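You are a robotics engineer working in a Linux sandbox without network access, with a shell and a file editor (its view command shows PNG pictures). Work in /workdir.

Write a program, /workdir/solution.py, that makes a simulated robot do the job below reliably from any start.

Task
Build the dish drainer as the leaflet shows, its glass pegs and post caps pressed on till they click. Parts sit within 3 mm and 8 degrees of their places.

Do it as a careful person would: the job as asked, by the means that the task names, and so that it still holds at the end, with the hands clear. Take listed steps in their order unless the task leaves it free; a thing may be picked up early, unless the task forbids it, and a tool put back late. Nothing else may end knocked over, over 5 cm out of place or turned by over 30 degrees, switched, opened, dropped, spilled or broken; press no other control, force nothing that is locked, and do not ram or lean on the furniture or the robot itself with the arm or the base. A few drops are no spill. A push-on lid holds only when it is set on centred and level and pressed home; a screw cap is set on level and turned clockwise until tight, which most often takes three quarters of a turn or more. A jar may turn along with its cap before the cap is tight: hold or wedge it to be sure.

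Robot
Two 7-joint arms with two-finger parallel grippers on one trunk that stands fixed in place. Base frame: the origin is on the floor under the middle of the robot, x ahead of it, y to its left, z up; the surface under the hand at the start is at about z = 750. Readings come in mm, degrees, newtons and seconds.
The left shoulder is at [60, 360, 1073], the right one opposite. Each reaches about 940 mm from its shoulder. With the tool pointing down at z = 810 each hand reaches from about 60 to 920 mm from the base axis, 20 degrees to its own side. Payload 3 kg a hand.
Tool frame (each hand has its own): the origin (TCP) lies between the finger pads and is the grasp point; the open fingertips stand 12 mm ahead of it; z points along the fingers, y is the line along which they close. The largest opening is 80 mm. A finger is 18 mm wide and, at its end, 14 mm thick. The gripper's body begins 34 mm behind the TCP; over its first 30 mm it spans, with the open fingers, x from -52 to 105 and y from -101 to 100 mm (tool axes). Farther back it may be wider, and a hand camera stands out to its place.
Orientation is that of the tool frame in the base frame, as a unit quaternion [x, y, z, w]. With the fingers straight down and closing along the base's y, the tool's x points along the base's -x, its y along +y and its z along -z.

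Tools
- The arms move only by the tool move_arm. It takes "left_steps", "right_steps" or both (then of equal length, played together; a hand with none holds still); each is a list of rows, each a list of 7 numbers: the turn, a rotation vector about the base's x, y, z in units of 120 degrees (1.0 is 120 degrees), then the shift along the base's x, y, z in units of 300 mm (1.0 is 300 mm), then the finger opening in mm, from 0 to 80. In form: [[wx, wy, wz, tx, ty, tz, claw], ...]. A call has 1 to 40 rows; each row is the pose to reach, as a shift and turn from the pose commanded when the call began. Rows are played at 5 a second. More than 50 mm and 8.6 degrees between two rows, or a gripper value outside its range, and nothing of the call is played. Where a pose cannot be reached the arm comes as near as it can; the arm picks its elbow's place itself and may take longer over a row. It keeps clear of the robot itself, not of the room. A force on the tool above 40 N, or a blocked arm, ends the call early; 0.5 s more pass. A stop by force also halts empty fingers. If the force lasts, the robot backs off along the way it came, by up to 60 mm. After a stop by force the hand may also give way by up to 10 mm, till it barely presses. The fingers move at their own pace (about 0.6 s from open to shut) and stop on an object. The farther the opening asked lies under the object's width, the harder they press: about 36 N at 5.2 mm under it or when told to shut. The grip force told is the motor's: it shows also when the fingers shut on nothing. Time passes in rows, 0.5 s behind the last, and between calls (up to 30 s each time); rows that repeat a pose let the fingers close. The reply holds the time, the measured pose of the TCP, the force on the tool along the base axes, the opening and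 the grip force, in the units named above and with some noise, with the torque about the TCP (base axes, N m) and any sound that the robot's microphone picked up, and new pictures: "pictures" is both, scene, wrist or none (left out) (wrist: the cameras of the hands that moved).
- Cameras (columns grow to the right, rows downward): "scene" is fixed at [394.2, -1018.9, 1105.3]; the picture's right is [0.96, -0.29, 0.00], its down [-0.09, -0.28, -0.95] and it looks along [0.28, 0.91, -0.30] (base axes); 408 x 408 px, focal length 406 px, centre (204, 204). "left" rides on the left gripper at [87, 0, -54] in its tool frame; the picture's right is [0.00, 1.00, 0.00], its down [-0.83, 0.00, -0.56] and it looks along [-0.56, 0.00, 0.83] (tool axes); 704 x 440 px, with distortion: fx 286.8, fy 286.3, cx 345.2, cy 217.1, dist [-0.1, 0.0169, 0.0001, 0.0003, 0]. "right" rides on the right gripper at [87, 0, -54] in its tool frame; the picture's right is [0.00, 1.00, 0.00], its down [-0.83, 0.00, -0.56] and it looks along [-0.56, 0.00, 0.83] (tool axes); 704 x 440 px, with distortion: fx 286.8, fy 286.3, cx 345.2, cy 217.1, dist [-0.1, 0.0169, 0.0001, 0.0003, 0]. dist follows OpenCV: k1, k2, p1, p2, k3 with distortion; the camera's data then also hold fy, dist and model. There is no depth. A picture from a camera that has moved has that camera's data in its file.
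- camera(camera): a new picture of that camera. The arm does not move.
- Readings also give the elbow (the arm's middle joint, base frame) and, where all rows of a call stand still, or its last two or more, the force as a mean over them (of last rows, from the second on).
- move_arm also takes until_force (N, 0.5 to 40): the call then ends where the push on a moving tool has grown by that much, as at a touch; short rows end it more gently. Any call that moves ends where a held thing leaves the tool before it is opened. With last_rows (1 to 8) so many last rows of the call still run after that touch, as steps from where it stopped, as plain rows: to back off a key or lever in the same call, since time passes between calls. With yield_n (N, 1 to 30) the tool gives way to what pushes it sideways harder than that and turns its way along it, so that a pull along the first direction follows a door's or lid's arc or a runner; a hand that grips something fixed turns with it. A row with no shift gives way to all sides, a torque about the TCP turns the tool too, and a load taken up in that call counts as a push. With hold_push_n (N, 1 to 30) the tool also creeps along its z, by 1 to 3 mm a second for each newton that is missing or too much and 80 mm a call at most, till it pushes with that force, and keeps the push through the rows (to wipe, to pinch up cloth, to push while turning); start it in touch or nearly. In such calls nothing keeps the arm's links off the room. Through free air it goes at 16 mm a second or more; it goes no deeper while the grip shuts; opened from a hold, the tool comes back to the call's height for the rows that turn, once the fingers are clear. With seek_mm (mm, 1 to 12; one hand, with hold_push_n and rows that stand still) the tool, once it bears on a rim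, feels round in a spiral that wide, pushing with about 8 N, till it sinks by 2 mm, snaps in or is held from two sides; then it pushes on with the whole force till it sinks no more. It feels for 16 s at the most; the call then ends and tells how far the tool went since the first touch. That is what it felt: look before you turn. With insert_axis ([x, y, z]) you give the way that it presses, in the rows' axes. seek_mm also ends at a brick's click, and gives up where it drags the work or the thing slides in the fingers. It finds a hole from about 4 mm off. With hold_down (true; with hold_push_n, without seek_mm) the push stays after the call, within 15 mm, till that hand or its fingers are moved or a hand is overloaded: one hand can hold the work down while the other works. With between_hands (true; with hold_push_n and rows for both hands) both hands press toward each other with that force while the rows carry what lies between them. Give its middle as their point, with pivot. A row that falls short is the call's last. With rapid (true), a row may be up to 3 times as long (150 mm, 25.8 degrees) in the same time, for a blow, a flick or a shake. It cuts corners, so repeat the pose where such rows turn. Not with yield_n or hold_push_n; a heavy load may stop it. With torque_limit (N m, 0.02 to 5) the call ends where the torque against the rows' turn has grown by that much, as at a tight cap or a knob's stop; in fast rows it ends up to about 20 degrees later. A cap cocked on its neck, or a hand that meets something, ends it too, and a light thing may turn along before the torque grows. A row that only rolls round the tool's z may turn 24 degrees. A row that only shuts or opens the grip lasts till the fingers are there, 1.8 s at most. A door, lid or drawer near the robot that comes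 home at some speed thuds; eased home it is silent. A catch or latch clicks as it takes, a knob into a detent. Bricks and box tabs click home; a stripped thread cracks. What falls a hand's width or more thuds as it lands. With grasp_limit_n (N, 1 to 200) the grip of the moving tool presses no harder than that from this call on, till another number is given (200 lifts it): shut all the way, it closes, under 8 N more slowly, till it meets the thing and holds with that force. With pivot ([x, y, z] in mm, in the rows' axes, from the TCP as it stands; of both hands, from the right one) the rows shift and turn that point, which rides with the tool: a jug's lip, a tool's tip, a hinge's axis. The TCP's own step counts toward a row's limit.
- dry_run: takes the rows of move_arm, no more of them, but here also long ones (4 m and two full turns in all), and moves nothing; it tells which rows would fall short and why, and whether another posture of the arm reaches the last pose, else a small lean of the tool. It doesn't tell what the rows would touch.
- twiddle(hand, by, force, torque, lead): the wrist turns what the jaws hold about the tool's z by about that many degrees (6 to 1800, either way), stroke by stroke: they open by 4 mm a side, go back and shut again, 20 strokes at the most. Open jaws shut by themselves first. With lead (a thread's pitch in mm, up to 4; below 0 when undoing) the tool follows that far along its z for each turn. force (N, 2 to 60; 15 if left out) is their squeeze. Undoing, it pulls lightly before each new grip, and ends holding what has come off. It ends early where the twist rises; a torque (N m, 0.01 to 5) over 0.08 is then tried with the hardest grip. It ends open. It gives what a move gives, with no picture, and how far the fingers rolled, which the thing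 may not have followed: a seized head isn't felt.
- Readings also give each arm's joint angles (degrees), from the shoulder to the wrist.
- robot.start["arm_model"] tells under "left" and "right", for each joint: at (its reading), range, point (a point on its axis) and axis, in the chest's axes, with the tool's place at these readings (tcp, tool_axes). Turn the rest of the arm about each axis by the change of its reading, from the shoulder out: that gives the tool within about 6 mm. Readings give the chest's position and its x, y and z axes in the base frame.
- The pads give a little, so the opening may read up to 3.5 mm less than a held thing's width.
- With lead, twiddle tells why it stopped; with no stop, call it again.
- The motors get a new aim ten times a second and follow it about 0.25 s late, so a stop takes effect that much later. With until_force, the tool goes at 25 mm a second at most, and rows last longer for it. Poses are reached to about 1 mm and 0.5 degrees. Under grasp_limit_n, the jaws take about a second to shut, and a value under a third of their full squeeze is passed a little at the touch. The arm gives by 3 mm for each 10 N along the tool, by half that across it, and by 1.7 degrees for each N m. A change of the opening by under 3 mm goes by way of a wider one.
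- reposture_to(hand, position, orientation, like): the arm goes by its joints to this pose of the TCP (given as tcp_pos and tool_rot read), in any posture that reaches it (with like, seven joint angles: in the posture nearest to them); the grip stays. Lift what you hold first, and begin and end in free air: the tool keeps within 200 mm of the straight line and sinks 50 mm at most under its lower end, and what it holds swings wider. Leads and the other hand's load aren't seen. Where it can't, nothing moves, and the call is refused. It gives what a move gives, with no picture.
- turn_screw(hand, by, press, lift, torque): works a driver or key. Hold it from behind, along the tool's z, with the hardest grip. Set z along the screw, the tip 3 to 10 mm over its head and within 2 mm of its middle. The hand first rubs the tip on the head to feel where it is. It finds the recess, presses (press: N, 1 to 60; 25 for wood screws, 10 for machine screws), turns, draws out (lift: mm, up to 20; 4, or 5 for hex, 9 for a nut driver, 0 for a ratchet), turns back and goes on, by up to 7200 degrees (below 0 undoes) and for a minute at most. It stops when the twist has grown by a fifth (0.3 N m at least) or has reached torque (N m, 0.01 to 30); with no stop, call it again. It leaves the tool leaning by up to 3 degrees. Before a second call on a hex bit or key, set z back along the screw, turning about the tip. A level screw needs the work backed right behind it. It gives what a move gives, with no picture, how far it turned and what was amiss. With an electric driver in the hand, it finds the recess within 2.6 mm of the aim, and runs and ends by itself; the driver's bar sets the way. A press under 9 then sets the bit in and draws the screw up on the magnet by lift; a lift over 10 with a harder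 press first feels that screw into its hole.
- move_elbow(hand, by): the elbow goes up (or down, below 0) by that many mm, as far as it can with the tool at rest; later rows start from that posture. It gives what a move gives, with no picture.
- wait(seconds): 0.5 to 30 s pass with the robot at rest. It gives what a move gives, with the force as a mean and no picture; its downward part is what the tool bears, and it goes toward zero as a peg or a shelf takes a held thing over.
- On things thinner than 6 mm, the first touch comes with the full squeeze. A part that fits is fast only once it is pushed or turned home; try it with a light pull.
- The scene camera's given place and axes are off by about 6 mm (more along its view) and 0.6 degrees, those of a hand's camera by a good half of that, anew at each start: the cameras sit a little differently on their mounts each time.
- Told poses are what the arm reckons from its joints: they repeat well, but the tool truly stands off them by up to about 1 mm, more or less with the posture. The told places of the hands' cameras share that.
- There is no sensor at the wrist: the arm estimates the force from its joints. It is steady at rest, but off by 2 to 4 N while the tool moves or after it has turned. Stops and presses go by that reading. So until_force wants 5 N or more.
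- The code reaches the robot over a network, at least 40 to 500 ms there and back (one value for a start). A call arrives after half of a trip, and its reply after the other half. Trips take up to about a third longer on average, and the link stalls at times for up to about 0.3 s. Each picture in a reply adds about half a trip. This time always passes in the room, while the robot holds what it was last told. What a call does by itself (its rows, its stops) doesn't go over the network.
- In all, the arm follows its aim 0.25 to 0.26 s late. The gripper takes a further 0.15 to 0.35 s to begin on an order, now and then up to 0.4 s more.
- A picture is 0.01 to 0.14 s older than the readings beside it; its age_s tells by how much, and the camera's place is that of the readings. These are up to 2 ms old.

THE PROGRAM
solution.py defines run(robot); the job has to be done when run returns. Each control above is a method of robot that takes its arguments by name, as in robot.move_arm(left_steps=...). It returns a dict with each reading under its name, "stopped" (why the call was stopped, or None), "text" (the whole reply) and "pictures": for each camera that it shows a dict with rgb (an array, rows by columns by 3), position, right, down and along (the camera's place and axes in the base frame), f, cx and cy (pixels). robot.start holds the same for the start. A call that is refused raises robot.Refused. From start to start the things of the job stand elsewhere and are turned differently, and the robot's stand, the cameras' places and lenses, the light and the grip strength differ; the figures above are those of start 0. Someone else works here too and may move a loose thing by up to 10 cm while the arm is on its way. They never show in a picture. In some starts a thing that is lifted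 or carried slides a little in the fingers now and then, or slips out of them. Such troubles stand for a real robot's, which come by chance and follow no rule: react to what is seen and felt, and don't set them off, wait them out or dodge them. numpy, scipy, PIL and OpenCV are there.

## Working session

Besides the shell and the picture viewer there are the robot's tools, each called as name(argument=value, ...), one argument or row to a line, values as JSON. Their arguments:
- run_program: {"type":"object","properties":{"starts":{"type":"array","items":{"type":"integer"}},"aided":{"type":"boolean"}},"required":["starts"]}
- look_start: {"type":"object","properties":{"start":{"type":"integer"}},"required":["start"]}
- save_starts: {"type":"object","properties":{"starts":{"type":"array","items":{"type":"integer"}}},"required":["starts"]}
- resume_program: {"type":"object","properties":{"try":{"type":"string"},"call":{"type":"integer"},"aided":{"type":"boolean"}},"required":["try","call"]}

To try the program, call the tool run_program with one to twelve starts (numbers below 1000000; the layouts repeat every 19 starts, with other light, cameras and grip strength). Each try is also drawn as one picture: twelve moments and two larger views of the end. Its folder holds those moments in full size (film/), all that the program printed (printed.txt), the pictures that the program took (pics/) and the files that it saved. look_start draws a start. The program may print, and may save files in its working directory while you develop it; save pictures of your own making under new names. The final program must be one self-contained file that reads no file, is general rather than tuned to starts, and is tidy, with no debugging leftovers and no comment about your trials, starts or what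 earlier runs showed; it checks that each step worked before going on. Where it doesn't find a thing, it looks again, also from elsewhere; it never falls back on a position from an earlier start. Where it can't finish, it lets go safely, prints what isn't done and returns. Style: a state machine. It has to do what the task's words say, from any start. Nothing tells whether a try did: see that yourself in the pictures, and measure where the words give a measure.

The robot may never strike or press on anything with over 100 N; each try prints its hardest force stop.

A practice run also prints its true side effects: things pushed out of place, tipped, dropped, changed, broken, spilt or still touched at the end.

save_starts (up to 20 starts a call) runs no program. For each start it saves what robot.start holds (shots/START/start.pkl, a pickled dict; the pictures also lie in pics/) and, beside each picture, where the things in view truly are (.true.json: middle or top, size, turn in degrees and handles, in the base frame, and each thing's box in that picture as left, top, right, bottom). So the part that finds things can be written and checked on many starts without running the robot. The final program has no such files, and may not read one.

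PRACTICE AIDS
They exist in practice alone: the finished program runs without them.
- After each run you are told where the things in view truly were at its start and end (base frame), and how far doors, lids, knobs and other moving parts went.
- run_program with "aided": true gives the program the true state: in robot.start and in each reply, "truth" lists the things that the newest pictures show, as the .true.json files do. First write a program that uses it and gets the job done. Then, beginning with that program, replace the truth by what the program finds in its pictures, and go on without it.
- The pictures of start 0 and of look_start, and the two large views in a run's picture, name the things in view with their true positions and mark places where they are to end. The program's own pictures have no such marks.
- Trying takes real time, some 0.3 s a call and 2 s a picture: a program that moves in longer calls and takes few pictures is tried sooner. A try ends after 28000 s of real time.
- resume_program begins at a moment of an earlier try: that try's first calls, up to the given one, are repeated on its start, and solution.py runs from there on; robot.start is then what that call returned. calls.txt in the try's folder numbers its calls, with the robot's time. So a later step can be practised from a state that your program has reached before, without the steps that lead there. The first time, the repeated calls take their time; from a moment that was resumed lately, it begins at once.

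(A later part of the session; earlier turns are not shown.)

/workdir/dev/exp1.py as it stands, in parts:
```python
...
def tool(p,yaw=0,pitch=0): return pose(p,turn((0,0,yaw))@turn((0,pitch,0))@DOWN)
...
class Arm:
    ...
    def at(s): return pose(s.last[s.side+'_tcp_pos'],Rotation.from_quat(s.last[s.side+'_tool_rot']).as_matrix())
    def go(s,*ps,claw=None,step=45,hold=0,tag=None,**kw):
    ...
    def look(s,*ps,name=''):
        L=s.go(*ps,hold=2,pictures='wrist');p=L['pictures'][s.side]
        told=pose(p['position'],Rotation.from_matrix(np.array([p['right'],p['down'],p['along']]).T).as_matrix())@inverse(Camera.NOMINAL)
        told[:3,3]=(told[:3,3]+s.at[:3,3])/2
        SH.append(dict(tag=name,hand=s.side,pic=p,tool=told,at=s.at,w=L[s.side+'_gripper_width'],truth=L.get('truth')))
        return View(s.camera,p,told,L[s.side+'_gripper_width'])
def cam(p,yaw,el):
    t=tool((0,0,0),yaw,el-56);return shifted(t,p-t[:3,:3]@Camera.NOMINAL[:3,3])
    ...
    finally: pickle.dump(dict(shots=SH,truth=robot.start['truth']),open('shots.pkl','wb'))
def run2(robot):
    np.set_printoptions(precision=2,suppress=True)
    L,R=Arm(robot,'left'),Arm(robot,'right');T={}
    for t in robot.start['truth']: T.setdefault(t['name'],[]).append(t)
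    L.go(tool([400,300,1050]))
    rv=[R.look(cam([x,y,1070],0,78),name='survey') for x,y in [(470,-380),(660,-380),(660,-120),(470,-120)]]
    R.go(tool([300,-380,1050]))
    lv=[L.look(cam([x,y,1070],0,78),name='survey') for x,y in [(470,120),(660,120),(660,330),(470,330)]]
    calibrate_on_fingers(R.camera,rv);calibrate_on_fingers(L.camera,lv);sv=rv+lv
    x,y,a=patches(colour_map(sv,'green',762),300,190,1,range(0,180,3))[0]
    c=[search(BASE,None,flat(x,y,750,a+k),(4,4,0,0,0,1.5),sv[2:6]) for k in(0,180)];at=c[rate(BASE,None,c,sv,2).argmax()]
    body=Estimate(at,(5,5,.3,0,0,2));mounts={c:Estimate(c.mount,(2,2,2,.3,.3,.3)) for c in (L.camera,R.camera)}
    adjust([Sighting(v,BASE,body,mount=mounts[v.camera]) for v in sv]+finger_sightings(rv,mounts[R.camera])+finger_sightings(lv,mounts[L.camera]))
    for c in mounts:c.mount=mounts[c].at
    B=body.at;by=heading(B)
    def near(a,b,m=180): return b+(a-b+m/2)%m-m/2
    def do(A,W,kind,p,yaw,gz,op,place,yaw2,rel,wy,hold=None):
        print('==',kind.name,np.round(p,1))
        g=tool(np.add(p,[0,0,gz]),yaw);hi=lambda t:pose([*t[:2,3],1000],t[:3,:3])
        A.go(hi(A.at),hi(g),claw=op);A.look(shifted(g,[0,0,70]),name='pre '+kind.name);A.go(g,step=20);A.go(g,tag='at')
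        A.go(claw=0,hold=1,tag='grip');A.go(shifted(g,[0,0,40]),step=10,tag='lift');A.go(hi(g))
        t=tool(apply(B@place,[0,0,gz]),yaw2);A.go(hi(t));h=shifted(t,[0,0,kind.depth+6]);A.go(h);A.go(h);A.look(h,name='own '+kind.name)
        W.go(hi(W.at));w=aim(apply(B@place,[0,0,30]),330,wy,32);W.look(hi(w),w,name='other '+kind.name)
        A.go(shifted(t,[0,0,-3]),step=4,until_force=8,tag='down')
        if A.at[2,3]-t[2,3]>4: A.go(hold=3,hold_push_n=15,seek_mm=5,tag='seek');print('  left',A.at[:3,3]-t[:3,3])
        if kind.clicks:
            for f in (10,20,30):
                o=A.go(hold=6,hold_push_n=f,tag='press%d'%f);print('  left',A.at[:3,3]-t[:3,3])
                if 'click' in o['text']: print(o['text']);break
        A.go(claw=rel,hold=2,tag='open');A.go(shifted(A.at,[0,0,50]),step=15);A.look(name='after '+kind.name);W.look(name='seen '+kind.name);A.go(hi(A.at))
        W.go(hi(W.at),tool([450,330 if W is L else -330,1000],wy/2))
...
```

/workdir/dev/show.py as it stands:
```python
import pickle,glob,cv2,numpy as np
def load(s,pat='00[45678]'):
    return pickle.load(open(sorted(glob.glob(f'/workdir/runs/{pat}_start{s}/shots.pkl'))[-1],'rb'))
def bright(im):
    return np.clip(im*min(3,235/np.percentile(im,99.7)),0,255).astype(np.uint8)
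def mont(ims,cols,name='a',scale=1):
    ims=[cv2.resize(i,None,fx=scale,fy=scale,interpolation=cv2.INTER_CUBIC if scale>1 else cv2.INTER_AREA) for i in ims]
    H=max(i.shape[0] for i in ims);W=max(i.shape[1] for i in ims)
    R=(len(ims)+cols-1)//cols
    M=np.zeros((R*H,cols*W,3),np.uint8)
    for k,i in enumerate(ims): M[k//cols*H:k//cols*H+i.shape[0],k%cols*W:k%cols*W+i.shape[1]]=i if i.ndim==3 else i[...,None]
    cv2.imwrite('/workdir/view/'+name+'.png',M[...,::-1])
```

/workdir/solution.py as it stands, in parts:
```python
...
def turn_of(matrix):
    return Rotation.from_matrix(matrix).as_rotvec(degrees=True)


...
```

```bash
cd /workdir && sed -E "s/\('(left|right)_mean force', [^)]*\),? ?//g; s/\('hardest press[^)]*\),? ?//; s/\('stops so far[^)]*\)//" runs/006_start4/printed.txt | grep -v '^lift\|^at \|^open' | cut -c1-330 | head -75
```

```text
== plate hoop [452. 215. 758.]
grip t 39.8 err [-0.7 -1.  -0.1] [ 0.4 -0.2 -0.1] F [4.6, -0.4, 1.3] w 5.0 44.0 None []
down t 57.0 err [ 0.3 -0.7  4.5] [0.2 0.1 0. ] F [0.8, 0.3, 3.3] w 5.0 43.4 stopped in row 7 (left hand): the force on the tool changed by as much as was asked; the commanded pose now lies on the row's line, as far along as the tool got [('stopped in row 7 (left hand)', "the force on the tool changed by as much as was asked; the
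== plate hoop [497. 216. 758.]
grip t 76.2 err [0.3 0.5 0.1] [-0.4  0.2 -0. ] F [0.9, 0.2, 2.0] w 5.0 44.2 None []
down t 93.0 err [ 0.4 -0.1 16.5] [-0.1  0.1  0.2] F [-1.6, 1.1, -0.7] w 5.0 43.7 stopped in row 5 (left hand): the force on the tool changed by as much as was asked; the commanded pose now lies on the row's line, as far along as the tool got [('stopped in row 5 (left hand)', "the force on the tool changed by as much as was asked
seek t 107.4 err [-10.9   1.6 -12.6] [-0.2 -1.4 -0.3] F [6.7, -6.0, 7.7] w 5.0 43.8 None [('the left tool went since the first touch', [-11.1, 1.7, -0.3])]
  left [-10.48   1.49   0.87]
== plate hoop [542. 217. 758.]
grip t 127.6 err [-0.1 -0.1 -0.1] [ 0.6 -0.4 -0. ] F [-0.4, -0.1, -0.1] w 5.0 43.9 None []
down t 143.9 err [ 0.1  0.  19.1] [ 0.1 -0.2 -0.1] F [-0.2, 0.9, 1.8] w 5.0 44.7 stopped in row 4 (left hand): the force on the tool changed by as much as was asked; the commanded pose now lies on the row's line, as far along as the tool got [('stopped in row 4 (left hand)', "the force on the tool changed by as much as was asked
seek t 150.7 err [  2.9  -1.2 -14. ] [-0.1 -0.1 -0. ] F [0.1, 0.0, 1.7] w 5.0 43.7 stopped in row 4 (left hand): it sank and bears again, or is held from two sides; the commanded pose is now the measured one [('the left tool went since the first touch', [2.9, -1.5, -14.0]), ('stopped in row 4 (left hand)', 'it sank and bears aga
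  left [ 3.   -1.15  2.07]
== plate hoop [587. 218. 758.]
grip t 169.7 err [-0.1  0.  -0.8] [0. 0. 0.] F [1.8, -0.2, 2.4] w 5.0 43.6 None []
down t 185.0 err [ 0.1 -0.3 18.3] [ 0.1 -0.1  0. ] F [-0.4, -0.5, 1.2] w 5.0 43.7 stopped in row 5 (left hand): the force on the tool changed by as much as was asked; the commanded pose now lies on the row's line, as far along as the tool got [('stopped in row 5 (left hand)', "the force on the tool changed by as much as was aske
seek t 190.8 err [  4.2   0.4 -14. ] [ 0.2  0.5 -0.4] F [-2.1, 1.0, 3.5] w 5.0 43.7 stopped in row 4 (left hand): it sank and bears again, or is held from two sides; the commanded pose is now the measured one [('the left tool went since the first touch', [3.9, 0.9, -14.0]), ('stopped in row 4 (left hand)', 'it sank and bears aga
  left [4.29 0.1  1.27]
== plate hoop [632. 219. 758.]
grip t 209.8 err [0. 0. 0.] [0. 0. 0.] F [-0.2, 0.5, -0.1] w 5.0 43.7 None []
down t 224.6 err [-0.2 -0.2 19.4] [-0.1  0.2 -0.2] F [-1.3, 1.0, -0.4] w 5.0 43.8 stopped in row 4 (left hand): the force on the tool changed by as much as was asked; the commanded pose now lies on the row's line, as far along as the tool got [('stopped in row 4 (left hand)', "the force on the tool changed by as much as was aske
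seek t 231.1 err [  3.6  -0.9 -14.2] [-0.1 -0.1  0. ] F [-1.1, 2.5, 0.2] w 5.0 44.4 stopped in row 4 (left hand): it sank and bears again, or is held from two sides; the commanded pose is now the measured one [('the left tool went since the first touch', [3.2, -0.7, -14.0]), ('stopped in row 4 (left hand)', 'it sank and bears ag
  left [ 3.37 -1.14  2.17]
== glass peg [707.  327.3 758. ]
grip t 251.2 err [0.  0.1 0. ] [ 0.  -0.  -0.5] F [-1.5, 1.1, -2.0] w 12.6 44.2 None []
down t 266.8 err [ 0.2  0.7 18.2] [-0.2  0.3 -0.1] F [-1.8, 0.0, 1.7] w 12.6 44.1 stopped in row 3 (left hand): the force on the tool changed by as much as was asked; the commanded pose now lies on the row's line, as far along as the tool got [('stopped in row 3 (left hand)', "the force on the tool changed by as much as was aske
seek t 271.2 err [  3.2  -1.5 -13. ] [ 1.2 -0.9  0.1] F [-1.6, -0.6, 3.3] w 12.6 44.5 stopped in row 4 (left hand): it sank and bears again, or is held from two sides; the commanded pose is now the measured one [('the left tool went since the first touch', [2.9, -1.3, -12.8]), ('stopped in row 4 (left hand)', 'it sank and bears 
  left [ 3.41 -0.8   2.17]
press10 t 273.4 err [ 0.6 -0.3 -0.3] [0. 0. 0.] F [-2.8, 1.9, 10.4] w 12.6 44.1 None []
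  left [ 4.01 -1.1   1.87]
press20 t 275.6 err [ 0.5 -0.4  0.1] [-0.1  0.  -0. ] F [-5.4, 2.8, 21.4] w 12.6 44.6 None []
  left [ 4.51 -1.5   1.97]
press30 t 277.8 err [ 1.1 -0.6  0. ] [-0.1 -0.3 -0. ] F [-5.3, 4.2, 29.4] w 12.6 43.9 None []
  left [ 5.61 -2.1   1.97]
== cutlery cup [434. 450. 750.]
None t 294.7 err [ 1.5  0.7 49.8] [0.  0.3 0.3] F [-2.1, -1.1, 3.3] w 80.0 0.0 stopped in row 3 (left hand): the force on the tool passed its limit at 47 N (the readings are from after the stop); the commanded pose is now the measured one [, ('stopped in row 3 (left hand)', 'the force on the tool passed its limit at 47 N (the re
None t 296.1 err [  6.4   3.1 115.6] [ 5.5 -1.8  2.2] F [0.8, 0.0, 2.8] w 80.0 0.1 stopped in row 3 (left hand): the force on the tool passed its limit at 54 N (the readings are from after the stop); the commanded pose is now the measured one [, ('stopped in row 3 (left hand)', 'the force on the tool passed its limit at 54 N (th
grip t 299.4 err [-0.3  0.   0.1] [-0.1 -0.1 -0.1] F [0.0, 0.1, 2.6] w 0.0 34.4 None []
down t 317.5 err [-1.2 -0.   0.3] [0.2 0.1 0.2] F [-0.2, -0.1, 0.1] w 0.0 0.1 None []
== corner post [447.  321.  757.5]
grip t 338.3 err [ 0.1 -0.3  0. ] [0. 0. 0.] F [-3.3, -0.3, -0.2] w 8.2 44.1 None []
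down t 355.9 err [-0.3 -0.1 26.1] [-0.1  0.1 -0.1] F [0.8, 0.8, 0.8] w 8.2 43.6 stopped in row 4 (left hand): the force on the tool changed by as much as was asked; the commanded pose now lies on the row's line, as far along as the tool got [, ('stopped in row 4 (left hand)', "the force on the tool changed by as much as was aske
seek t 373.1 err [-4.9  1.3 -1. ] [-0.7 -0.2  0. ] F [-0.2, -2.6, 7.2] w 8.2 44.2 None [('the left tool went since the first touch', [-5.3, 1.5, -0.7]), ]
  left [-5.17  1.17 22.07]
== corner post [499.  322.  757.5]
grip t 392.1 err [0. 0. 0.] [0. 0. 0.] F [0.6, 0.2, 0.8] w 8.2 43.5 None []
down t 408.2 err [ 0.5  0.9 27.1] [ 0.2  0.2 -0.2] F [1.4, -0.4, 0.3] w 8.2 44.1 stopped in row 4 (left hand): the force on the tool changed by as much as was asked; the commanded pose now lies on the row's line, as far along as the tool got [, ('stopped in row 4 (left hand)', "the force on the tool changed by as much as was ask
seek t 425.8 err [ -5.6   0.  -22.7] [-0.7  0.9  0. ] F [1.1, -1.2, -0.9] w 8.0 43.9 stopped in row 4 (left hand): it sank and bears again, or is held from two sides; the commanded pose is now the measured one [('the left tool went since the first touch', [-5.6, 0.6, -22.5]), , ('stopped in row 4 (left hand)', 'it sank and bears
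  left [-5.09  0.91  1.37]
== corner post [551.  323.  757.5]
grip t 444.7 err [0.  0.  0.1] [0. 0. 0.] F [0.0, -0.4, -1.5] w 8.2 43.8 None []
down t 462.7 err [-0.1 -0.  27. ] [ 0.5  0.1 -0.2] F [1.5, 0.3, 2.6] w 8.2 43.4 stopped in row 4 (left hand): the force on the tool changed by as much as was asked; the commanded pose now lies on the row's line, as far along as the tool got [, ('stopped in row 4 (left hand)', "the force on the tool changed by as much as was aske
seek t 480.1 err [-5.5  2.6 -3.8] [-0.6  0.3 -0.2] F [-1.9, -3.4, 5.9] w 8.0 43.4 None [('the left tool went since the first touch', [-6.1, 2.8, -3.6]), ]
  left [-5.57  2.56 20.17]
== corner post [603.  325.  757.5]
grip t 499.8 err [0. 0. 0.] [0. 0. 0.] F [1.9, -0.2, 0.8] w 8.2 44.0 None []
down t 515.7 err [-0.5 -0.6 26.9] [ 0.1  0.  -0.3] F [0.5, 1.0, 2.7] w 8.2 43.5 stopped in row 4 (left hand): the force on the tool changed by as much as was asked; the commanded pose now lies on the row's line, as far along as the tool got [, ('stopped in row 4 (left hand)', "the force on the tool changed by as much as was aske
seek t 530.1 err [ -1.5   4.1 -22.4] [-2.3  0.8  0. ] F [0.5, 0.9, 4.0] w 8.2 44.2 stopped in row 4 (left hand): it sank and bears again, or is held from two sides; the commanded pose is now the measured one [('the left tool went since the first touch', [-1.7, 4.1, -22.4]), , ('stopped in row 4 (left hand)', 'it sank and bears a
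  left [-2.05  3.52  1.47]
0.846518893757563 {'name': 'long rail', 'centre': [541.0, -202.0, 772.0], 'size': [290.0, 22.0, 12.0], 'yaw': -3.0, 'tilt': 0, 'foot_top_z': [766.0, 778.0]}
== long rail [ 541.  -202.2  767. ]
grip t 553.4 err [ 0.   0.1 -0.1] [0. 0. 0.] F [-0.1, 1.3, -0.6] w 21.2 44.5 None []
down t 568.1 err [ 0.9 -0.1 39.4] [-0.3 -0.2  0.3] F [-0.2, 0.4, 1.0] w 21.2 43.8 stopped in row 4 (right hand): the force on the tool changed by as much as was asked; the commanded pose now lies on the row's line, as far along as the tool got [, ('stopped in row 4 (right hand)', "the force on the tool changed by as much as was 
seek t 585.5 err [-4.9  1.8  0.1] [ 0.1 -0.1  0. ] F [0.6, -0.8, 7.6] w 21.2 43.6 None [('the right tool went since the first touch', [-4.3, 2.5, 0.2]), ]
  left [-4.03  1.68 36.47]
0.7041864293399535 {'name': 'long rail', 'centre': [538.0, -254.0, 772.0], 'size': [290.0, 22.0, 12.0], 'yaw': -3.0, 'tilt': 0, 'foot_top_z': [766.0, 778.0]}
== long rail [ 538.9 -253.9  767.9]
grip t 606.9 err [ 0.2 -0.1  0. ] [-0.  -0.  -0.1] F [0.0, 0.1, 0.0] w 21.2 44.0 None []
down t 623.1 err [0.9 1.  1.6] [-0.3 -0.8  0.1] F [0.6, 0.5, 3.8] w 21.2 44.3 None []
0.9566929133858267 {'name': 'short rail', 'centre': [497.0, -473.0, 756.0], 'size': [22.0, 178.0, 12.0], 'yaw': -133.0, 'tilt': 0, 'foot_top_z': [750.0, 762.0]}
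== short rail [ 497.6 -472.6  750.3]
grip t 643.4 err [-0.6  0.2  1. ] [ 0.   0.1 -0.1] F [0.6, 2.8, 0.8] w 33.4 0.1 stopped in row 1 (right hand): the force on the tool passed its limit at 40 N (the readings are from after the stop); the commanded pose is now the measured one [, ('stopped in row 1 (right hand)', 'the force on the tool passed its limit at 40 N (the
down t 660.8 err [ 2.5  0.7 30.2] [ 0.1 -0.1  0.2] F [-0.9, -0.2, -0.6] w 21.2 43.8 stopped in row 4 (right hand): the force on the tool changed by as much as was asked; the commanded pose now lies on the row's line, as far along as the tool got [, ('stopped in row 4 (right hand)', "the force on the tool changed by as much as wa
seek t 678.4 err [-4.2  2.4 -4.3] [-0.  -0.5  0.6] F [3.6, -2.9, 6.5] w 21.0 43.7 None [('the right tool went since the first touch', [-4.7, 1.7, -0.2]), ]
  left [-1.66  3.14 22.87]
```

View /workdir/runs/006_start4/film.png

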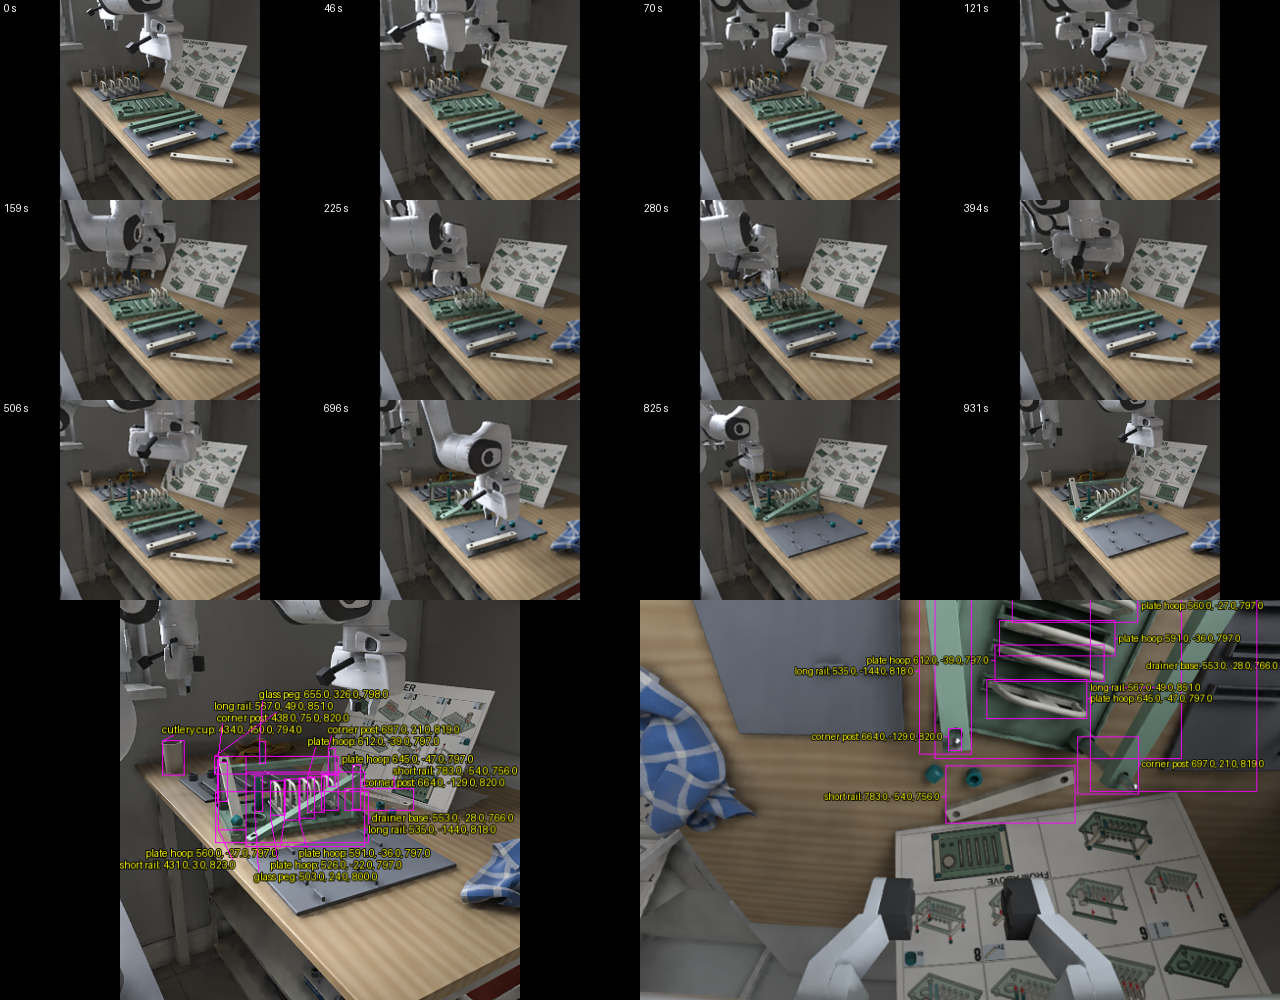

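```bash
cd /workdir && grep -n -i -o ".\{60\}\(click\|sound\|thud\|heard\).\{80\}" runs/006_start4/printed.txt | head -12; grep -o "('[a-z][^']*'," runs/006_start4/printed.txt | sed 's/[0-9]//g' | sort | uniq -c; cd dev; cat > t.py <<'EOF'
from off import *
D=load(4,'006');sh=D['shots']
print([(i,s['tag']) for i,s in enumerate(sh) if s['tag'].startswith('pre')])
mont([bright(sh[i]['pic']['rgb'])[::-1,::-1] for i in (14,15,34,35,38,44)],2)
EOF
python t.py
```

```text
     24 ('hardest press of base, trunk or arm so far',
      1 ('heard',
     66 ('left_mean force',
     66 ('right_mean force',
     21 ('stopped in row  (left hand)',
     10 ('stopped in row  (right hand)',
     90 ('stops so far',
      1 ('the left forearm leant on something, up to  N',
      9 ('the left tool went since the first touch',
      4 ('the right tool went since the first touch',
[(8, 'pre plate hoop'), (13, 'pre plate hoop'), (18, 'pre plate hoop'), (23, 'pre plate hoop'), (28, 'pre plate hoop'), (33, 'pre glass peg'), (38, 'pre cutlery cup'), (43, 'pre corner post'), (48, 'pre corner post'), (53, 'pre corner post'), (58, 'pre corner post'), (63, 'pre long rail'), (68, 'pre long rail'), (73, 'pre short rail'), (78, 'pre short rail'), (83, 'pre post cap'), (88, 'pre post cap'), (93, 'pre post cap'), (98, 'pre post cap')]
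```

View /workdir/view/a.png

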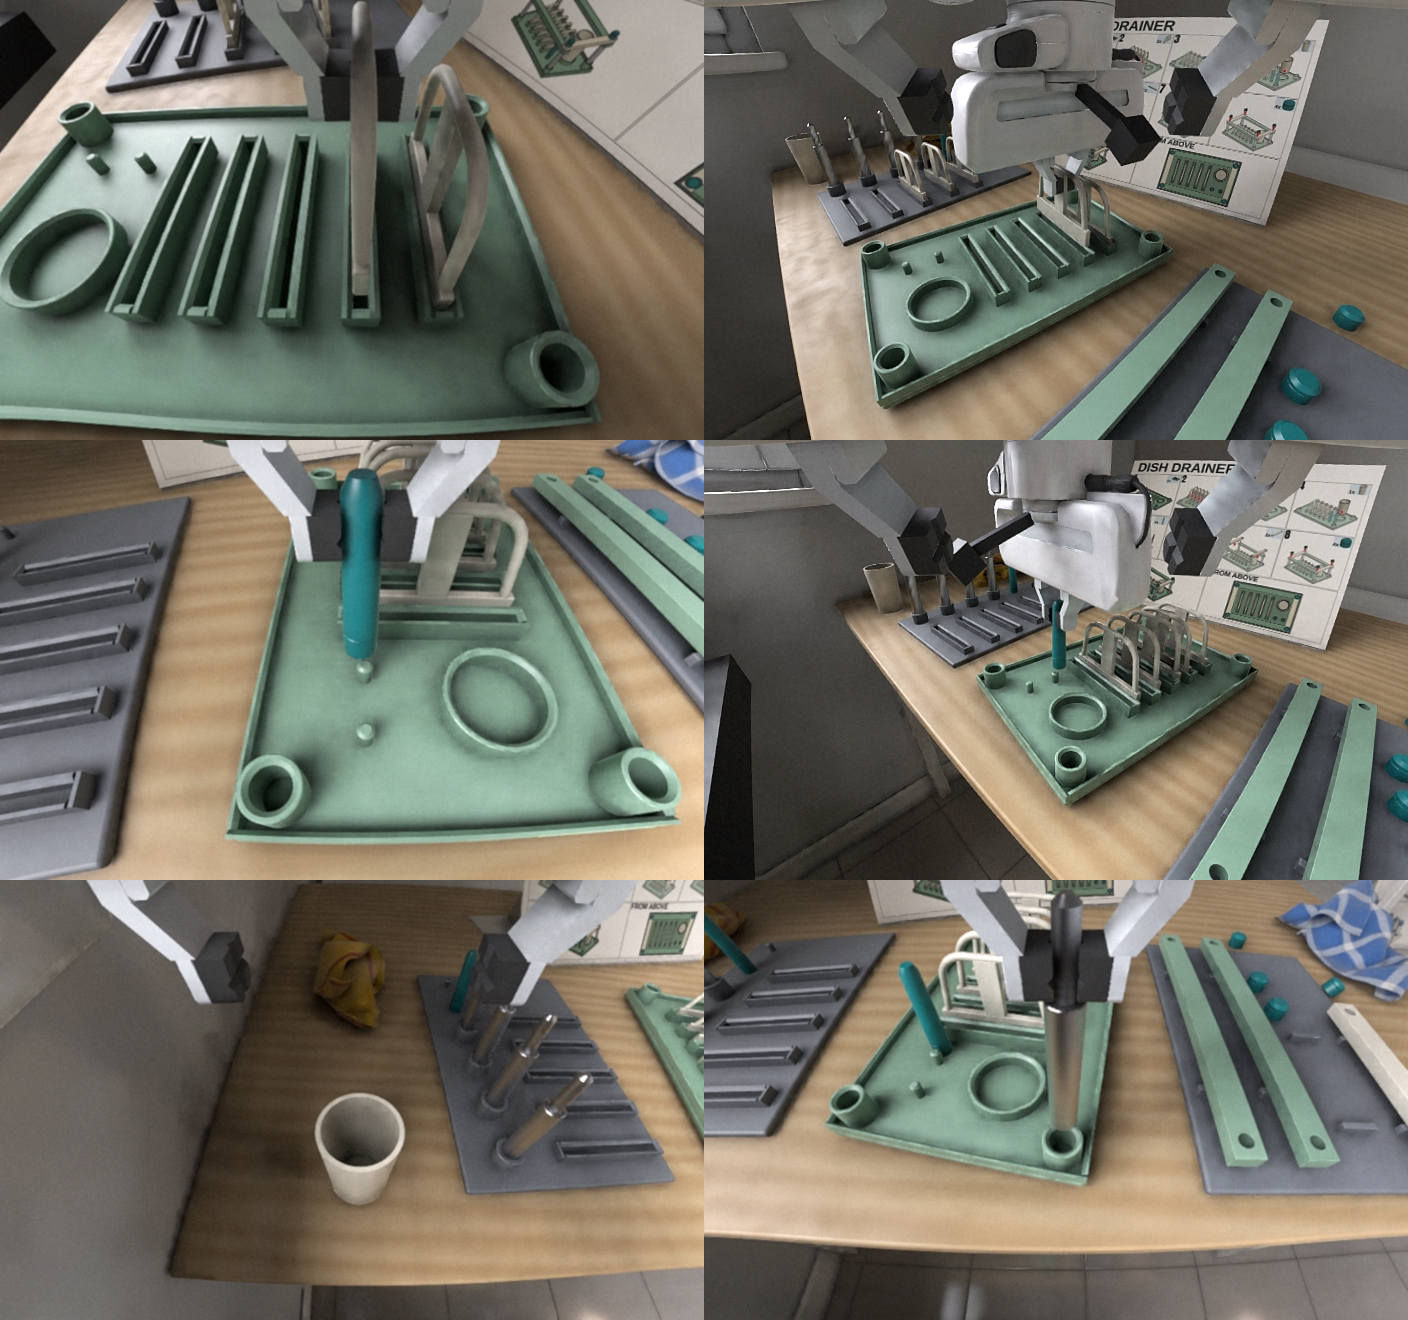

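```bash
cd /workdir && grep -o "('heard'.\{120\}" runs/006_start4/printed.txt;  grep -o "('the left forearm.\{160\}" runs/006_start4/printed.txt; grep "^None" runs/006_start4/printed.txt | cut -c1-600 | head -2; sed -n 138,146p runs/006_start4/calls.txt | cut -c1-250; python -c "
import pickle
s=pickle.load(open('shots/4/start.pkl','rb'));print(s['arm_model']['left']);print([k for k in s])"; cd dev;  cat > t.py <<'EOF'
from off import *
ims=[bright(cv2.imread(f'../shots/{s}/pics/000_scene.png')[...,::-1])[:300,:330] for s in(4,5,12,2,3,14,10,17)]
mont(ims,4)
EOF
python t.py
```

```text
('the left forearm leant on something, up to 54 N', ''), ('hardest press of base, trunk or arm so far', '53 N'), ('stops so far', '7, the hardest at 54 N'), ('stopped in row 7 (l
None t 294.7 err [ 1.5  0.7 49.8] [0.  0.3 0.3] F [-2.1, -1.1, 3.3] w 80.0 0.0 stopped in row 3 (left hand): the force on the tool passed its limit at 47 N (the readings are from after the stop); the commanded pose is now the measured one [('stops so far', '1, the hardest at 47 N'), ('stopped in row 3 (left hand)', 'the force on the tool passed its limit at 47 N (the readings are from after the stop); the commanded pose is now the measured one')]
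None t 296.1 err [  6.4   3.1 115.6] [ 5.5 -1.8  2.2] F [0.8, 0.0, 2.8] w 80.0 0.1 stopped in row 3 (left hand): the force on the tool passed its limit at 54 N (the readings are from after the stop); the commanded pose is now the measured one [('stops so far', '2, the hardest at 54 N'), ('stopped in row 3 (left hand)', 'the force on the tool passed its limit at 54 N (the readings are from after the stop); the commanded pose is now the measured one')]
138 288.9 s move_arm
139 293.3 s move_arm
140 294.7 s move_arm
141 296.1 s move_arm
142 297.2 s move_arm
143 299.4 s move_arm
144 300.8 s move_arm
145 302.8 s move_arm
146 306.8 s move_arm
{'at': [11.31, -12.96, 7.37, 130.36, 1.76, 62.53, 17.63], 'range': [[-164.0, 164.0], [-99.0, 99.0], [-164.0, 164.0], [6.0, 174.0], [-164.0, 164.0], [-33.0, 179.0], [-209.0, 119.0]], 'point': [[60.0, 360.0, 0.0], [60.0, 360.0, 0.0], [-9.5, 373.9, 307.9], [66.6, 347.9, 326.3], [426.7, 230.6, 222.2], [426.7, 230.6, 222.2], [510.6, 204.1, 115.1]], 'axis': [[0.0, 0.0, -1.0], [0.1961, 0.9806, 0.0], [0.2199, -0.044, -0.9745], [0.317, 0.948, 0.0288], [-0.8454, 0.2687, 0.4616], [0.3037, 0.9528, 0.0016], [0.0, -0.0016, 1.0]], 'slides': [False, False, False, False, False, False, False], 'tcp': [510.6, 204.2, 15.1], 'tool_axes': [[-1.0, 0.0009, 0.0], [0.0009, 1.0, 0.0016], [0.0, 0.0016, -1.0]]}
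['stopped', 'text', 'clock', 'left_tcp_pos', 'left_tool_rot', 'left_force', 'left_torque', 'left_gripper_width', 'left_gripper_force', 'left_joint angles', 'left_elbow', 'right_tcp_pos', 'right_tool_rot', 'right_force', 'right_torque', 'right_gripper_width', 'right_gripper_force', 'right_joint angles', 'right_elbow', 'chest position', 'chest axes', 'pictures', 'arm_model']
```

View /workdir/view/a.png

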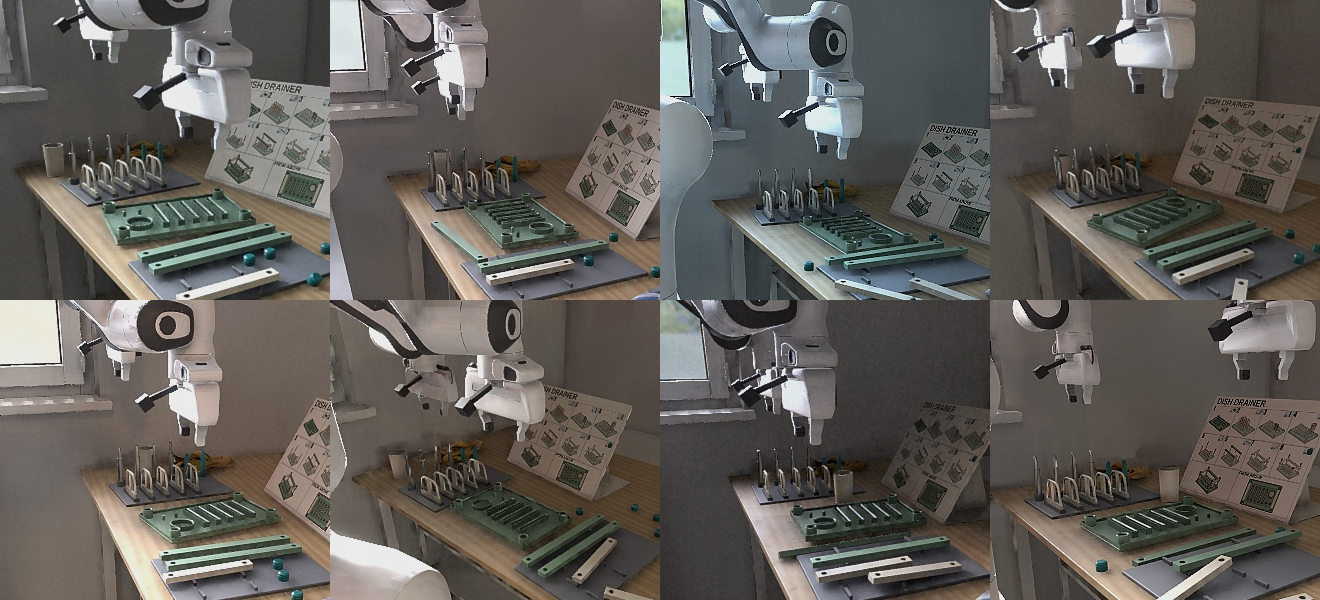

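```bash
cd /workdir && grep -n "^None\|^== \|heard" runs/006_start4/printed.txt | sed -E "s/the commanded pose.*\('(heard|the left forearm)/\1/; s/the commanded pose.*//" | cut -c1-260 | sed -n 7,40p; cd dev;  cat > t.py <<'EOF'
from off import *
D=load(4,'006');sh=D['shots']
for i in (65,70,80,85): print(sh[i]['at'][:3,3])
mont([bright(sh[i]['pic']['rgb'])[::-1,::-1] for i in (64,65,84,85)],2)
EOF
python t.py
```

```text
53:== cutlery cup [434. 450. 750.]
54:None t 294.7 err [ 1.5  0.7 49.8] [0.  0.3 0.3] F [-2.1, -1.1, 3.3] w 80.0 0.0 stopped in row 3 (left hand): the force on the tool passed its limit at 47 N (the readings are from after the stop); 
55:None t 296.1 err [  6.4   3.1 115.6] [ 5.5 -1.8  2.2] F [0.8, 0.0, 2.8] w 80.0 0.1 stopped in row 3 (left hand): the force on the tool passed its limit at 54 N (the readings are from after the stop); 
61:== corner post [447.  321.  757.5]
68:open t 375.4 err [0.3 0.1 0.1] [0.1 0.  0.1] F [1.2, -0.3, -0.4] w 30.2 0.1 None [('left_mean force', [1.05, -0.19, -0.27]), ('right_mean force', [0.55, -2.78, -3.54]), ('heard', 'thud, thud'), ('stops so far', '4, the hardest at 54 N')]
69:== corner post [499.  322.  757.5]
77:== corner post [551.  323.  757.5]
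85:== corner post [603.  325.  757.5]
94:== long rail [ 541.  -202.2  767. ]
103:== long rail [ 538.9 -253.9  767.9]
110:== short rail [ 497.6 -472.6  750.3]
119:== short rail [ 473.9 -362.7  766.5]
128:== post cap [ 617.7 -402.4  753.8]
129:None t 746.3 err [-0.4  0.1  4.7] [-0.1  0.   0.3] F [-0.5, 4.6, 4.7] w 40.0 0.0 stopped in row 4 (right hand): the force on the tool passed its limit at 40 N (the readings are from after the stop); 
142:== post cap [ 562.6 -294.9  759.5]
146:None t 806.2 err [  2.3   1.4 -50.5] [ 0.6 -0.3  0.4] F [-1.5, 2.9, 1.0] w 30.2 0.1 stopped in row 7 (left hand): the arm was blocked (forearm on something outside); the left forearm leant on something, up to 54 N', ''), ('hardest press of base, trunk or a
158:== post cap [ 609.6 -294.   759.6]
159:None t 849.7 err [-0.1 -0.   6.6] [ 0.3 -0.1  0.1] F [1.5, -1.6, 0.3] w 40.0 0.0 stopped in row 4 (right hand): the force on the tool passed its limit at 40 N (the readings are from after the stop); 
172:== post cap [ 725.3 -320.9  750.7]
[ 486.7  200.6 1035.3]
[ 456.3   51.5 1034.7]
[ 341.9  151.2 1046.1]
[ 327.6   76.7 1058.9]
```

View /workdir/view/a.png

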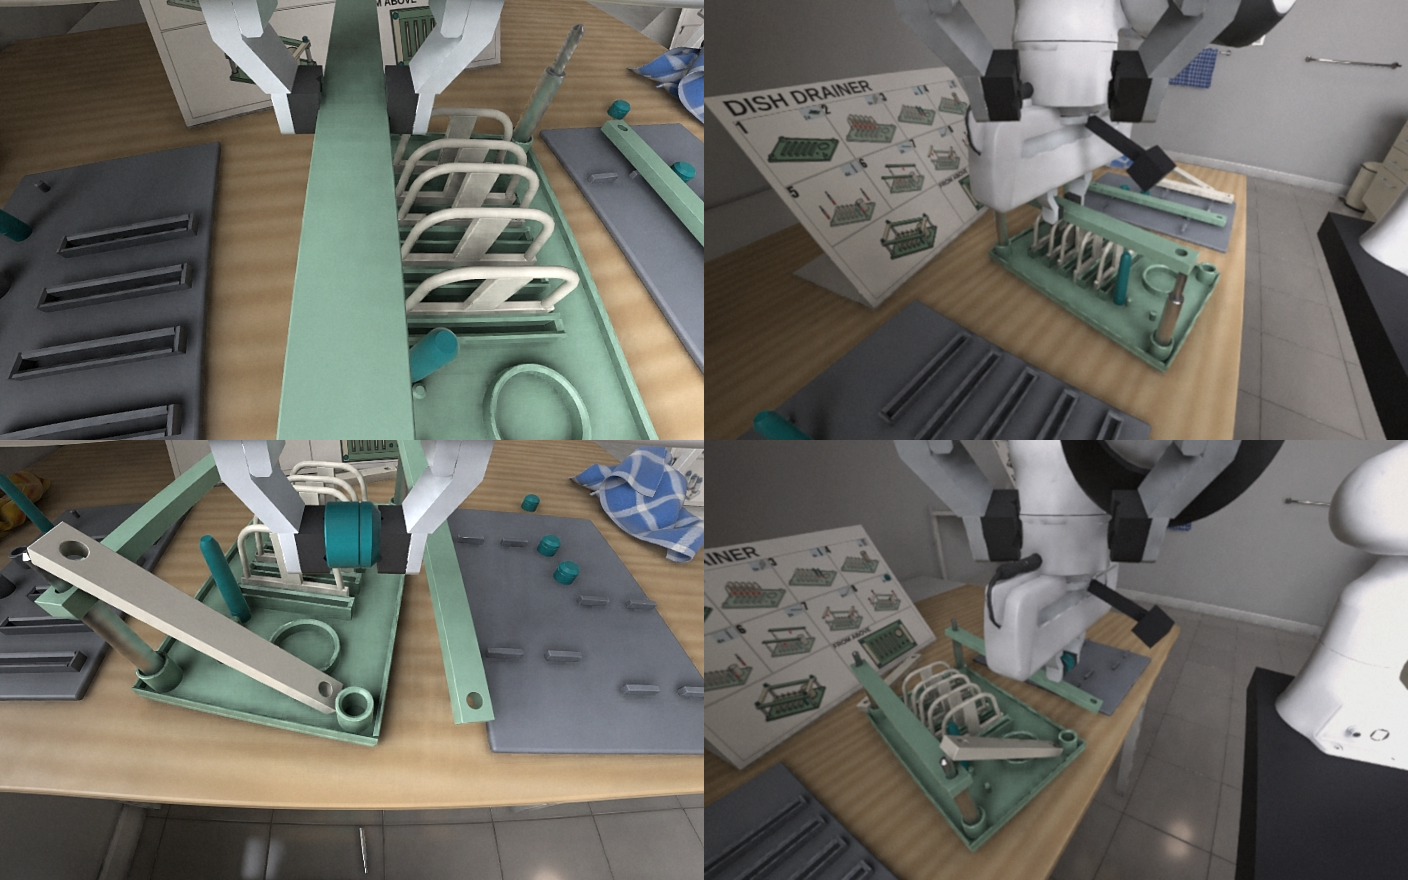

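```bash
cd /workdir
python - <<'EOF'
s=open('dev/exp1.py').read()
s=s[:s.index('def run2')]+'''def run2(robot):
    np.set_printoptions(precision=2,suppress=True)
    L,R=Arm(robot,'left'),Arm(robot,'right')
    L.go(tool([400,300,1050]))
    rv=[R.look(cam([x,y,1070],0,78),name='survey') for x,y in [(470,-380),(660,-380),(660,-120),(470,-120)]]
    R.go(tool([300,-380,1050]))
    lv=[L.look(cam([x,y,1070],0,78),name='survey') for x,y in [(470,120),(660,120),(660,330),(470,330)]]
    if abs(robot.start['left_tcp_pos'][0]-486.1)>1: return
    L.go(tool([560,250,980]));R.look(tool([520,-150,1130],60,-45),name='arm');R.go(tool([450,-300,1050]))
    L.go(tool([420,380,1050]))
    log=[];rs=np.random.default_rng(0)
    for i in range(36):
        p=[rs.uniform(420,800),rs.uniform(-420,0),960];az=np.degrees(np.arctan2(p[1]+360,p[0]-60))
        p[0]=min(p[0],700)
        yaw=az+rs.uniform(-100,170);pitch=rs.choice([-45,-30,20,30,45]);
        R.go(tool(p,yaw));a=R.last;t=tool(p,yaw,pitch)
        d=robot.dry_run(right_steps=[[*turn_of(t[:3,:3]@R.at[:3,:3].T)/120,0,0,0,80]])
        if i<2 or 'short' in d['text'] and i<14: print(d)
        R.go(t,hold=2);b=R.last;R.go(tool(p,yaw));log.append((p,yaw,pitch,a,b,d))
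    print(robot.dry_run(right_steps=[[0,0,0,*(L.at[:3,3]-R.at[:3,3])/300,80]]))
    print(robot.dry_run(right_steps=[[0,0,0,0,0,.1,80],[0,0,0,2,0,0,80]]))
    pickle.dump(log,open('log.pkl','wb'))
'''
open('dev/exp2.py','w').write(s)
EOF
cat src/[a-d]_*.py dev/exp2.py > solution.py
```

```text
(no output)
```

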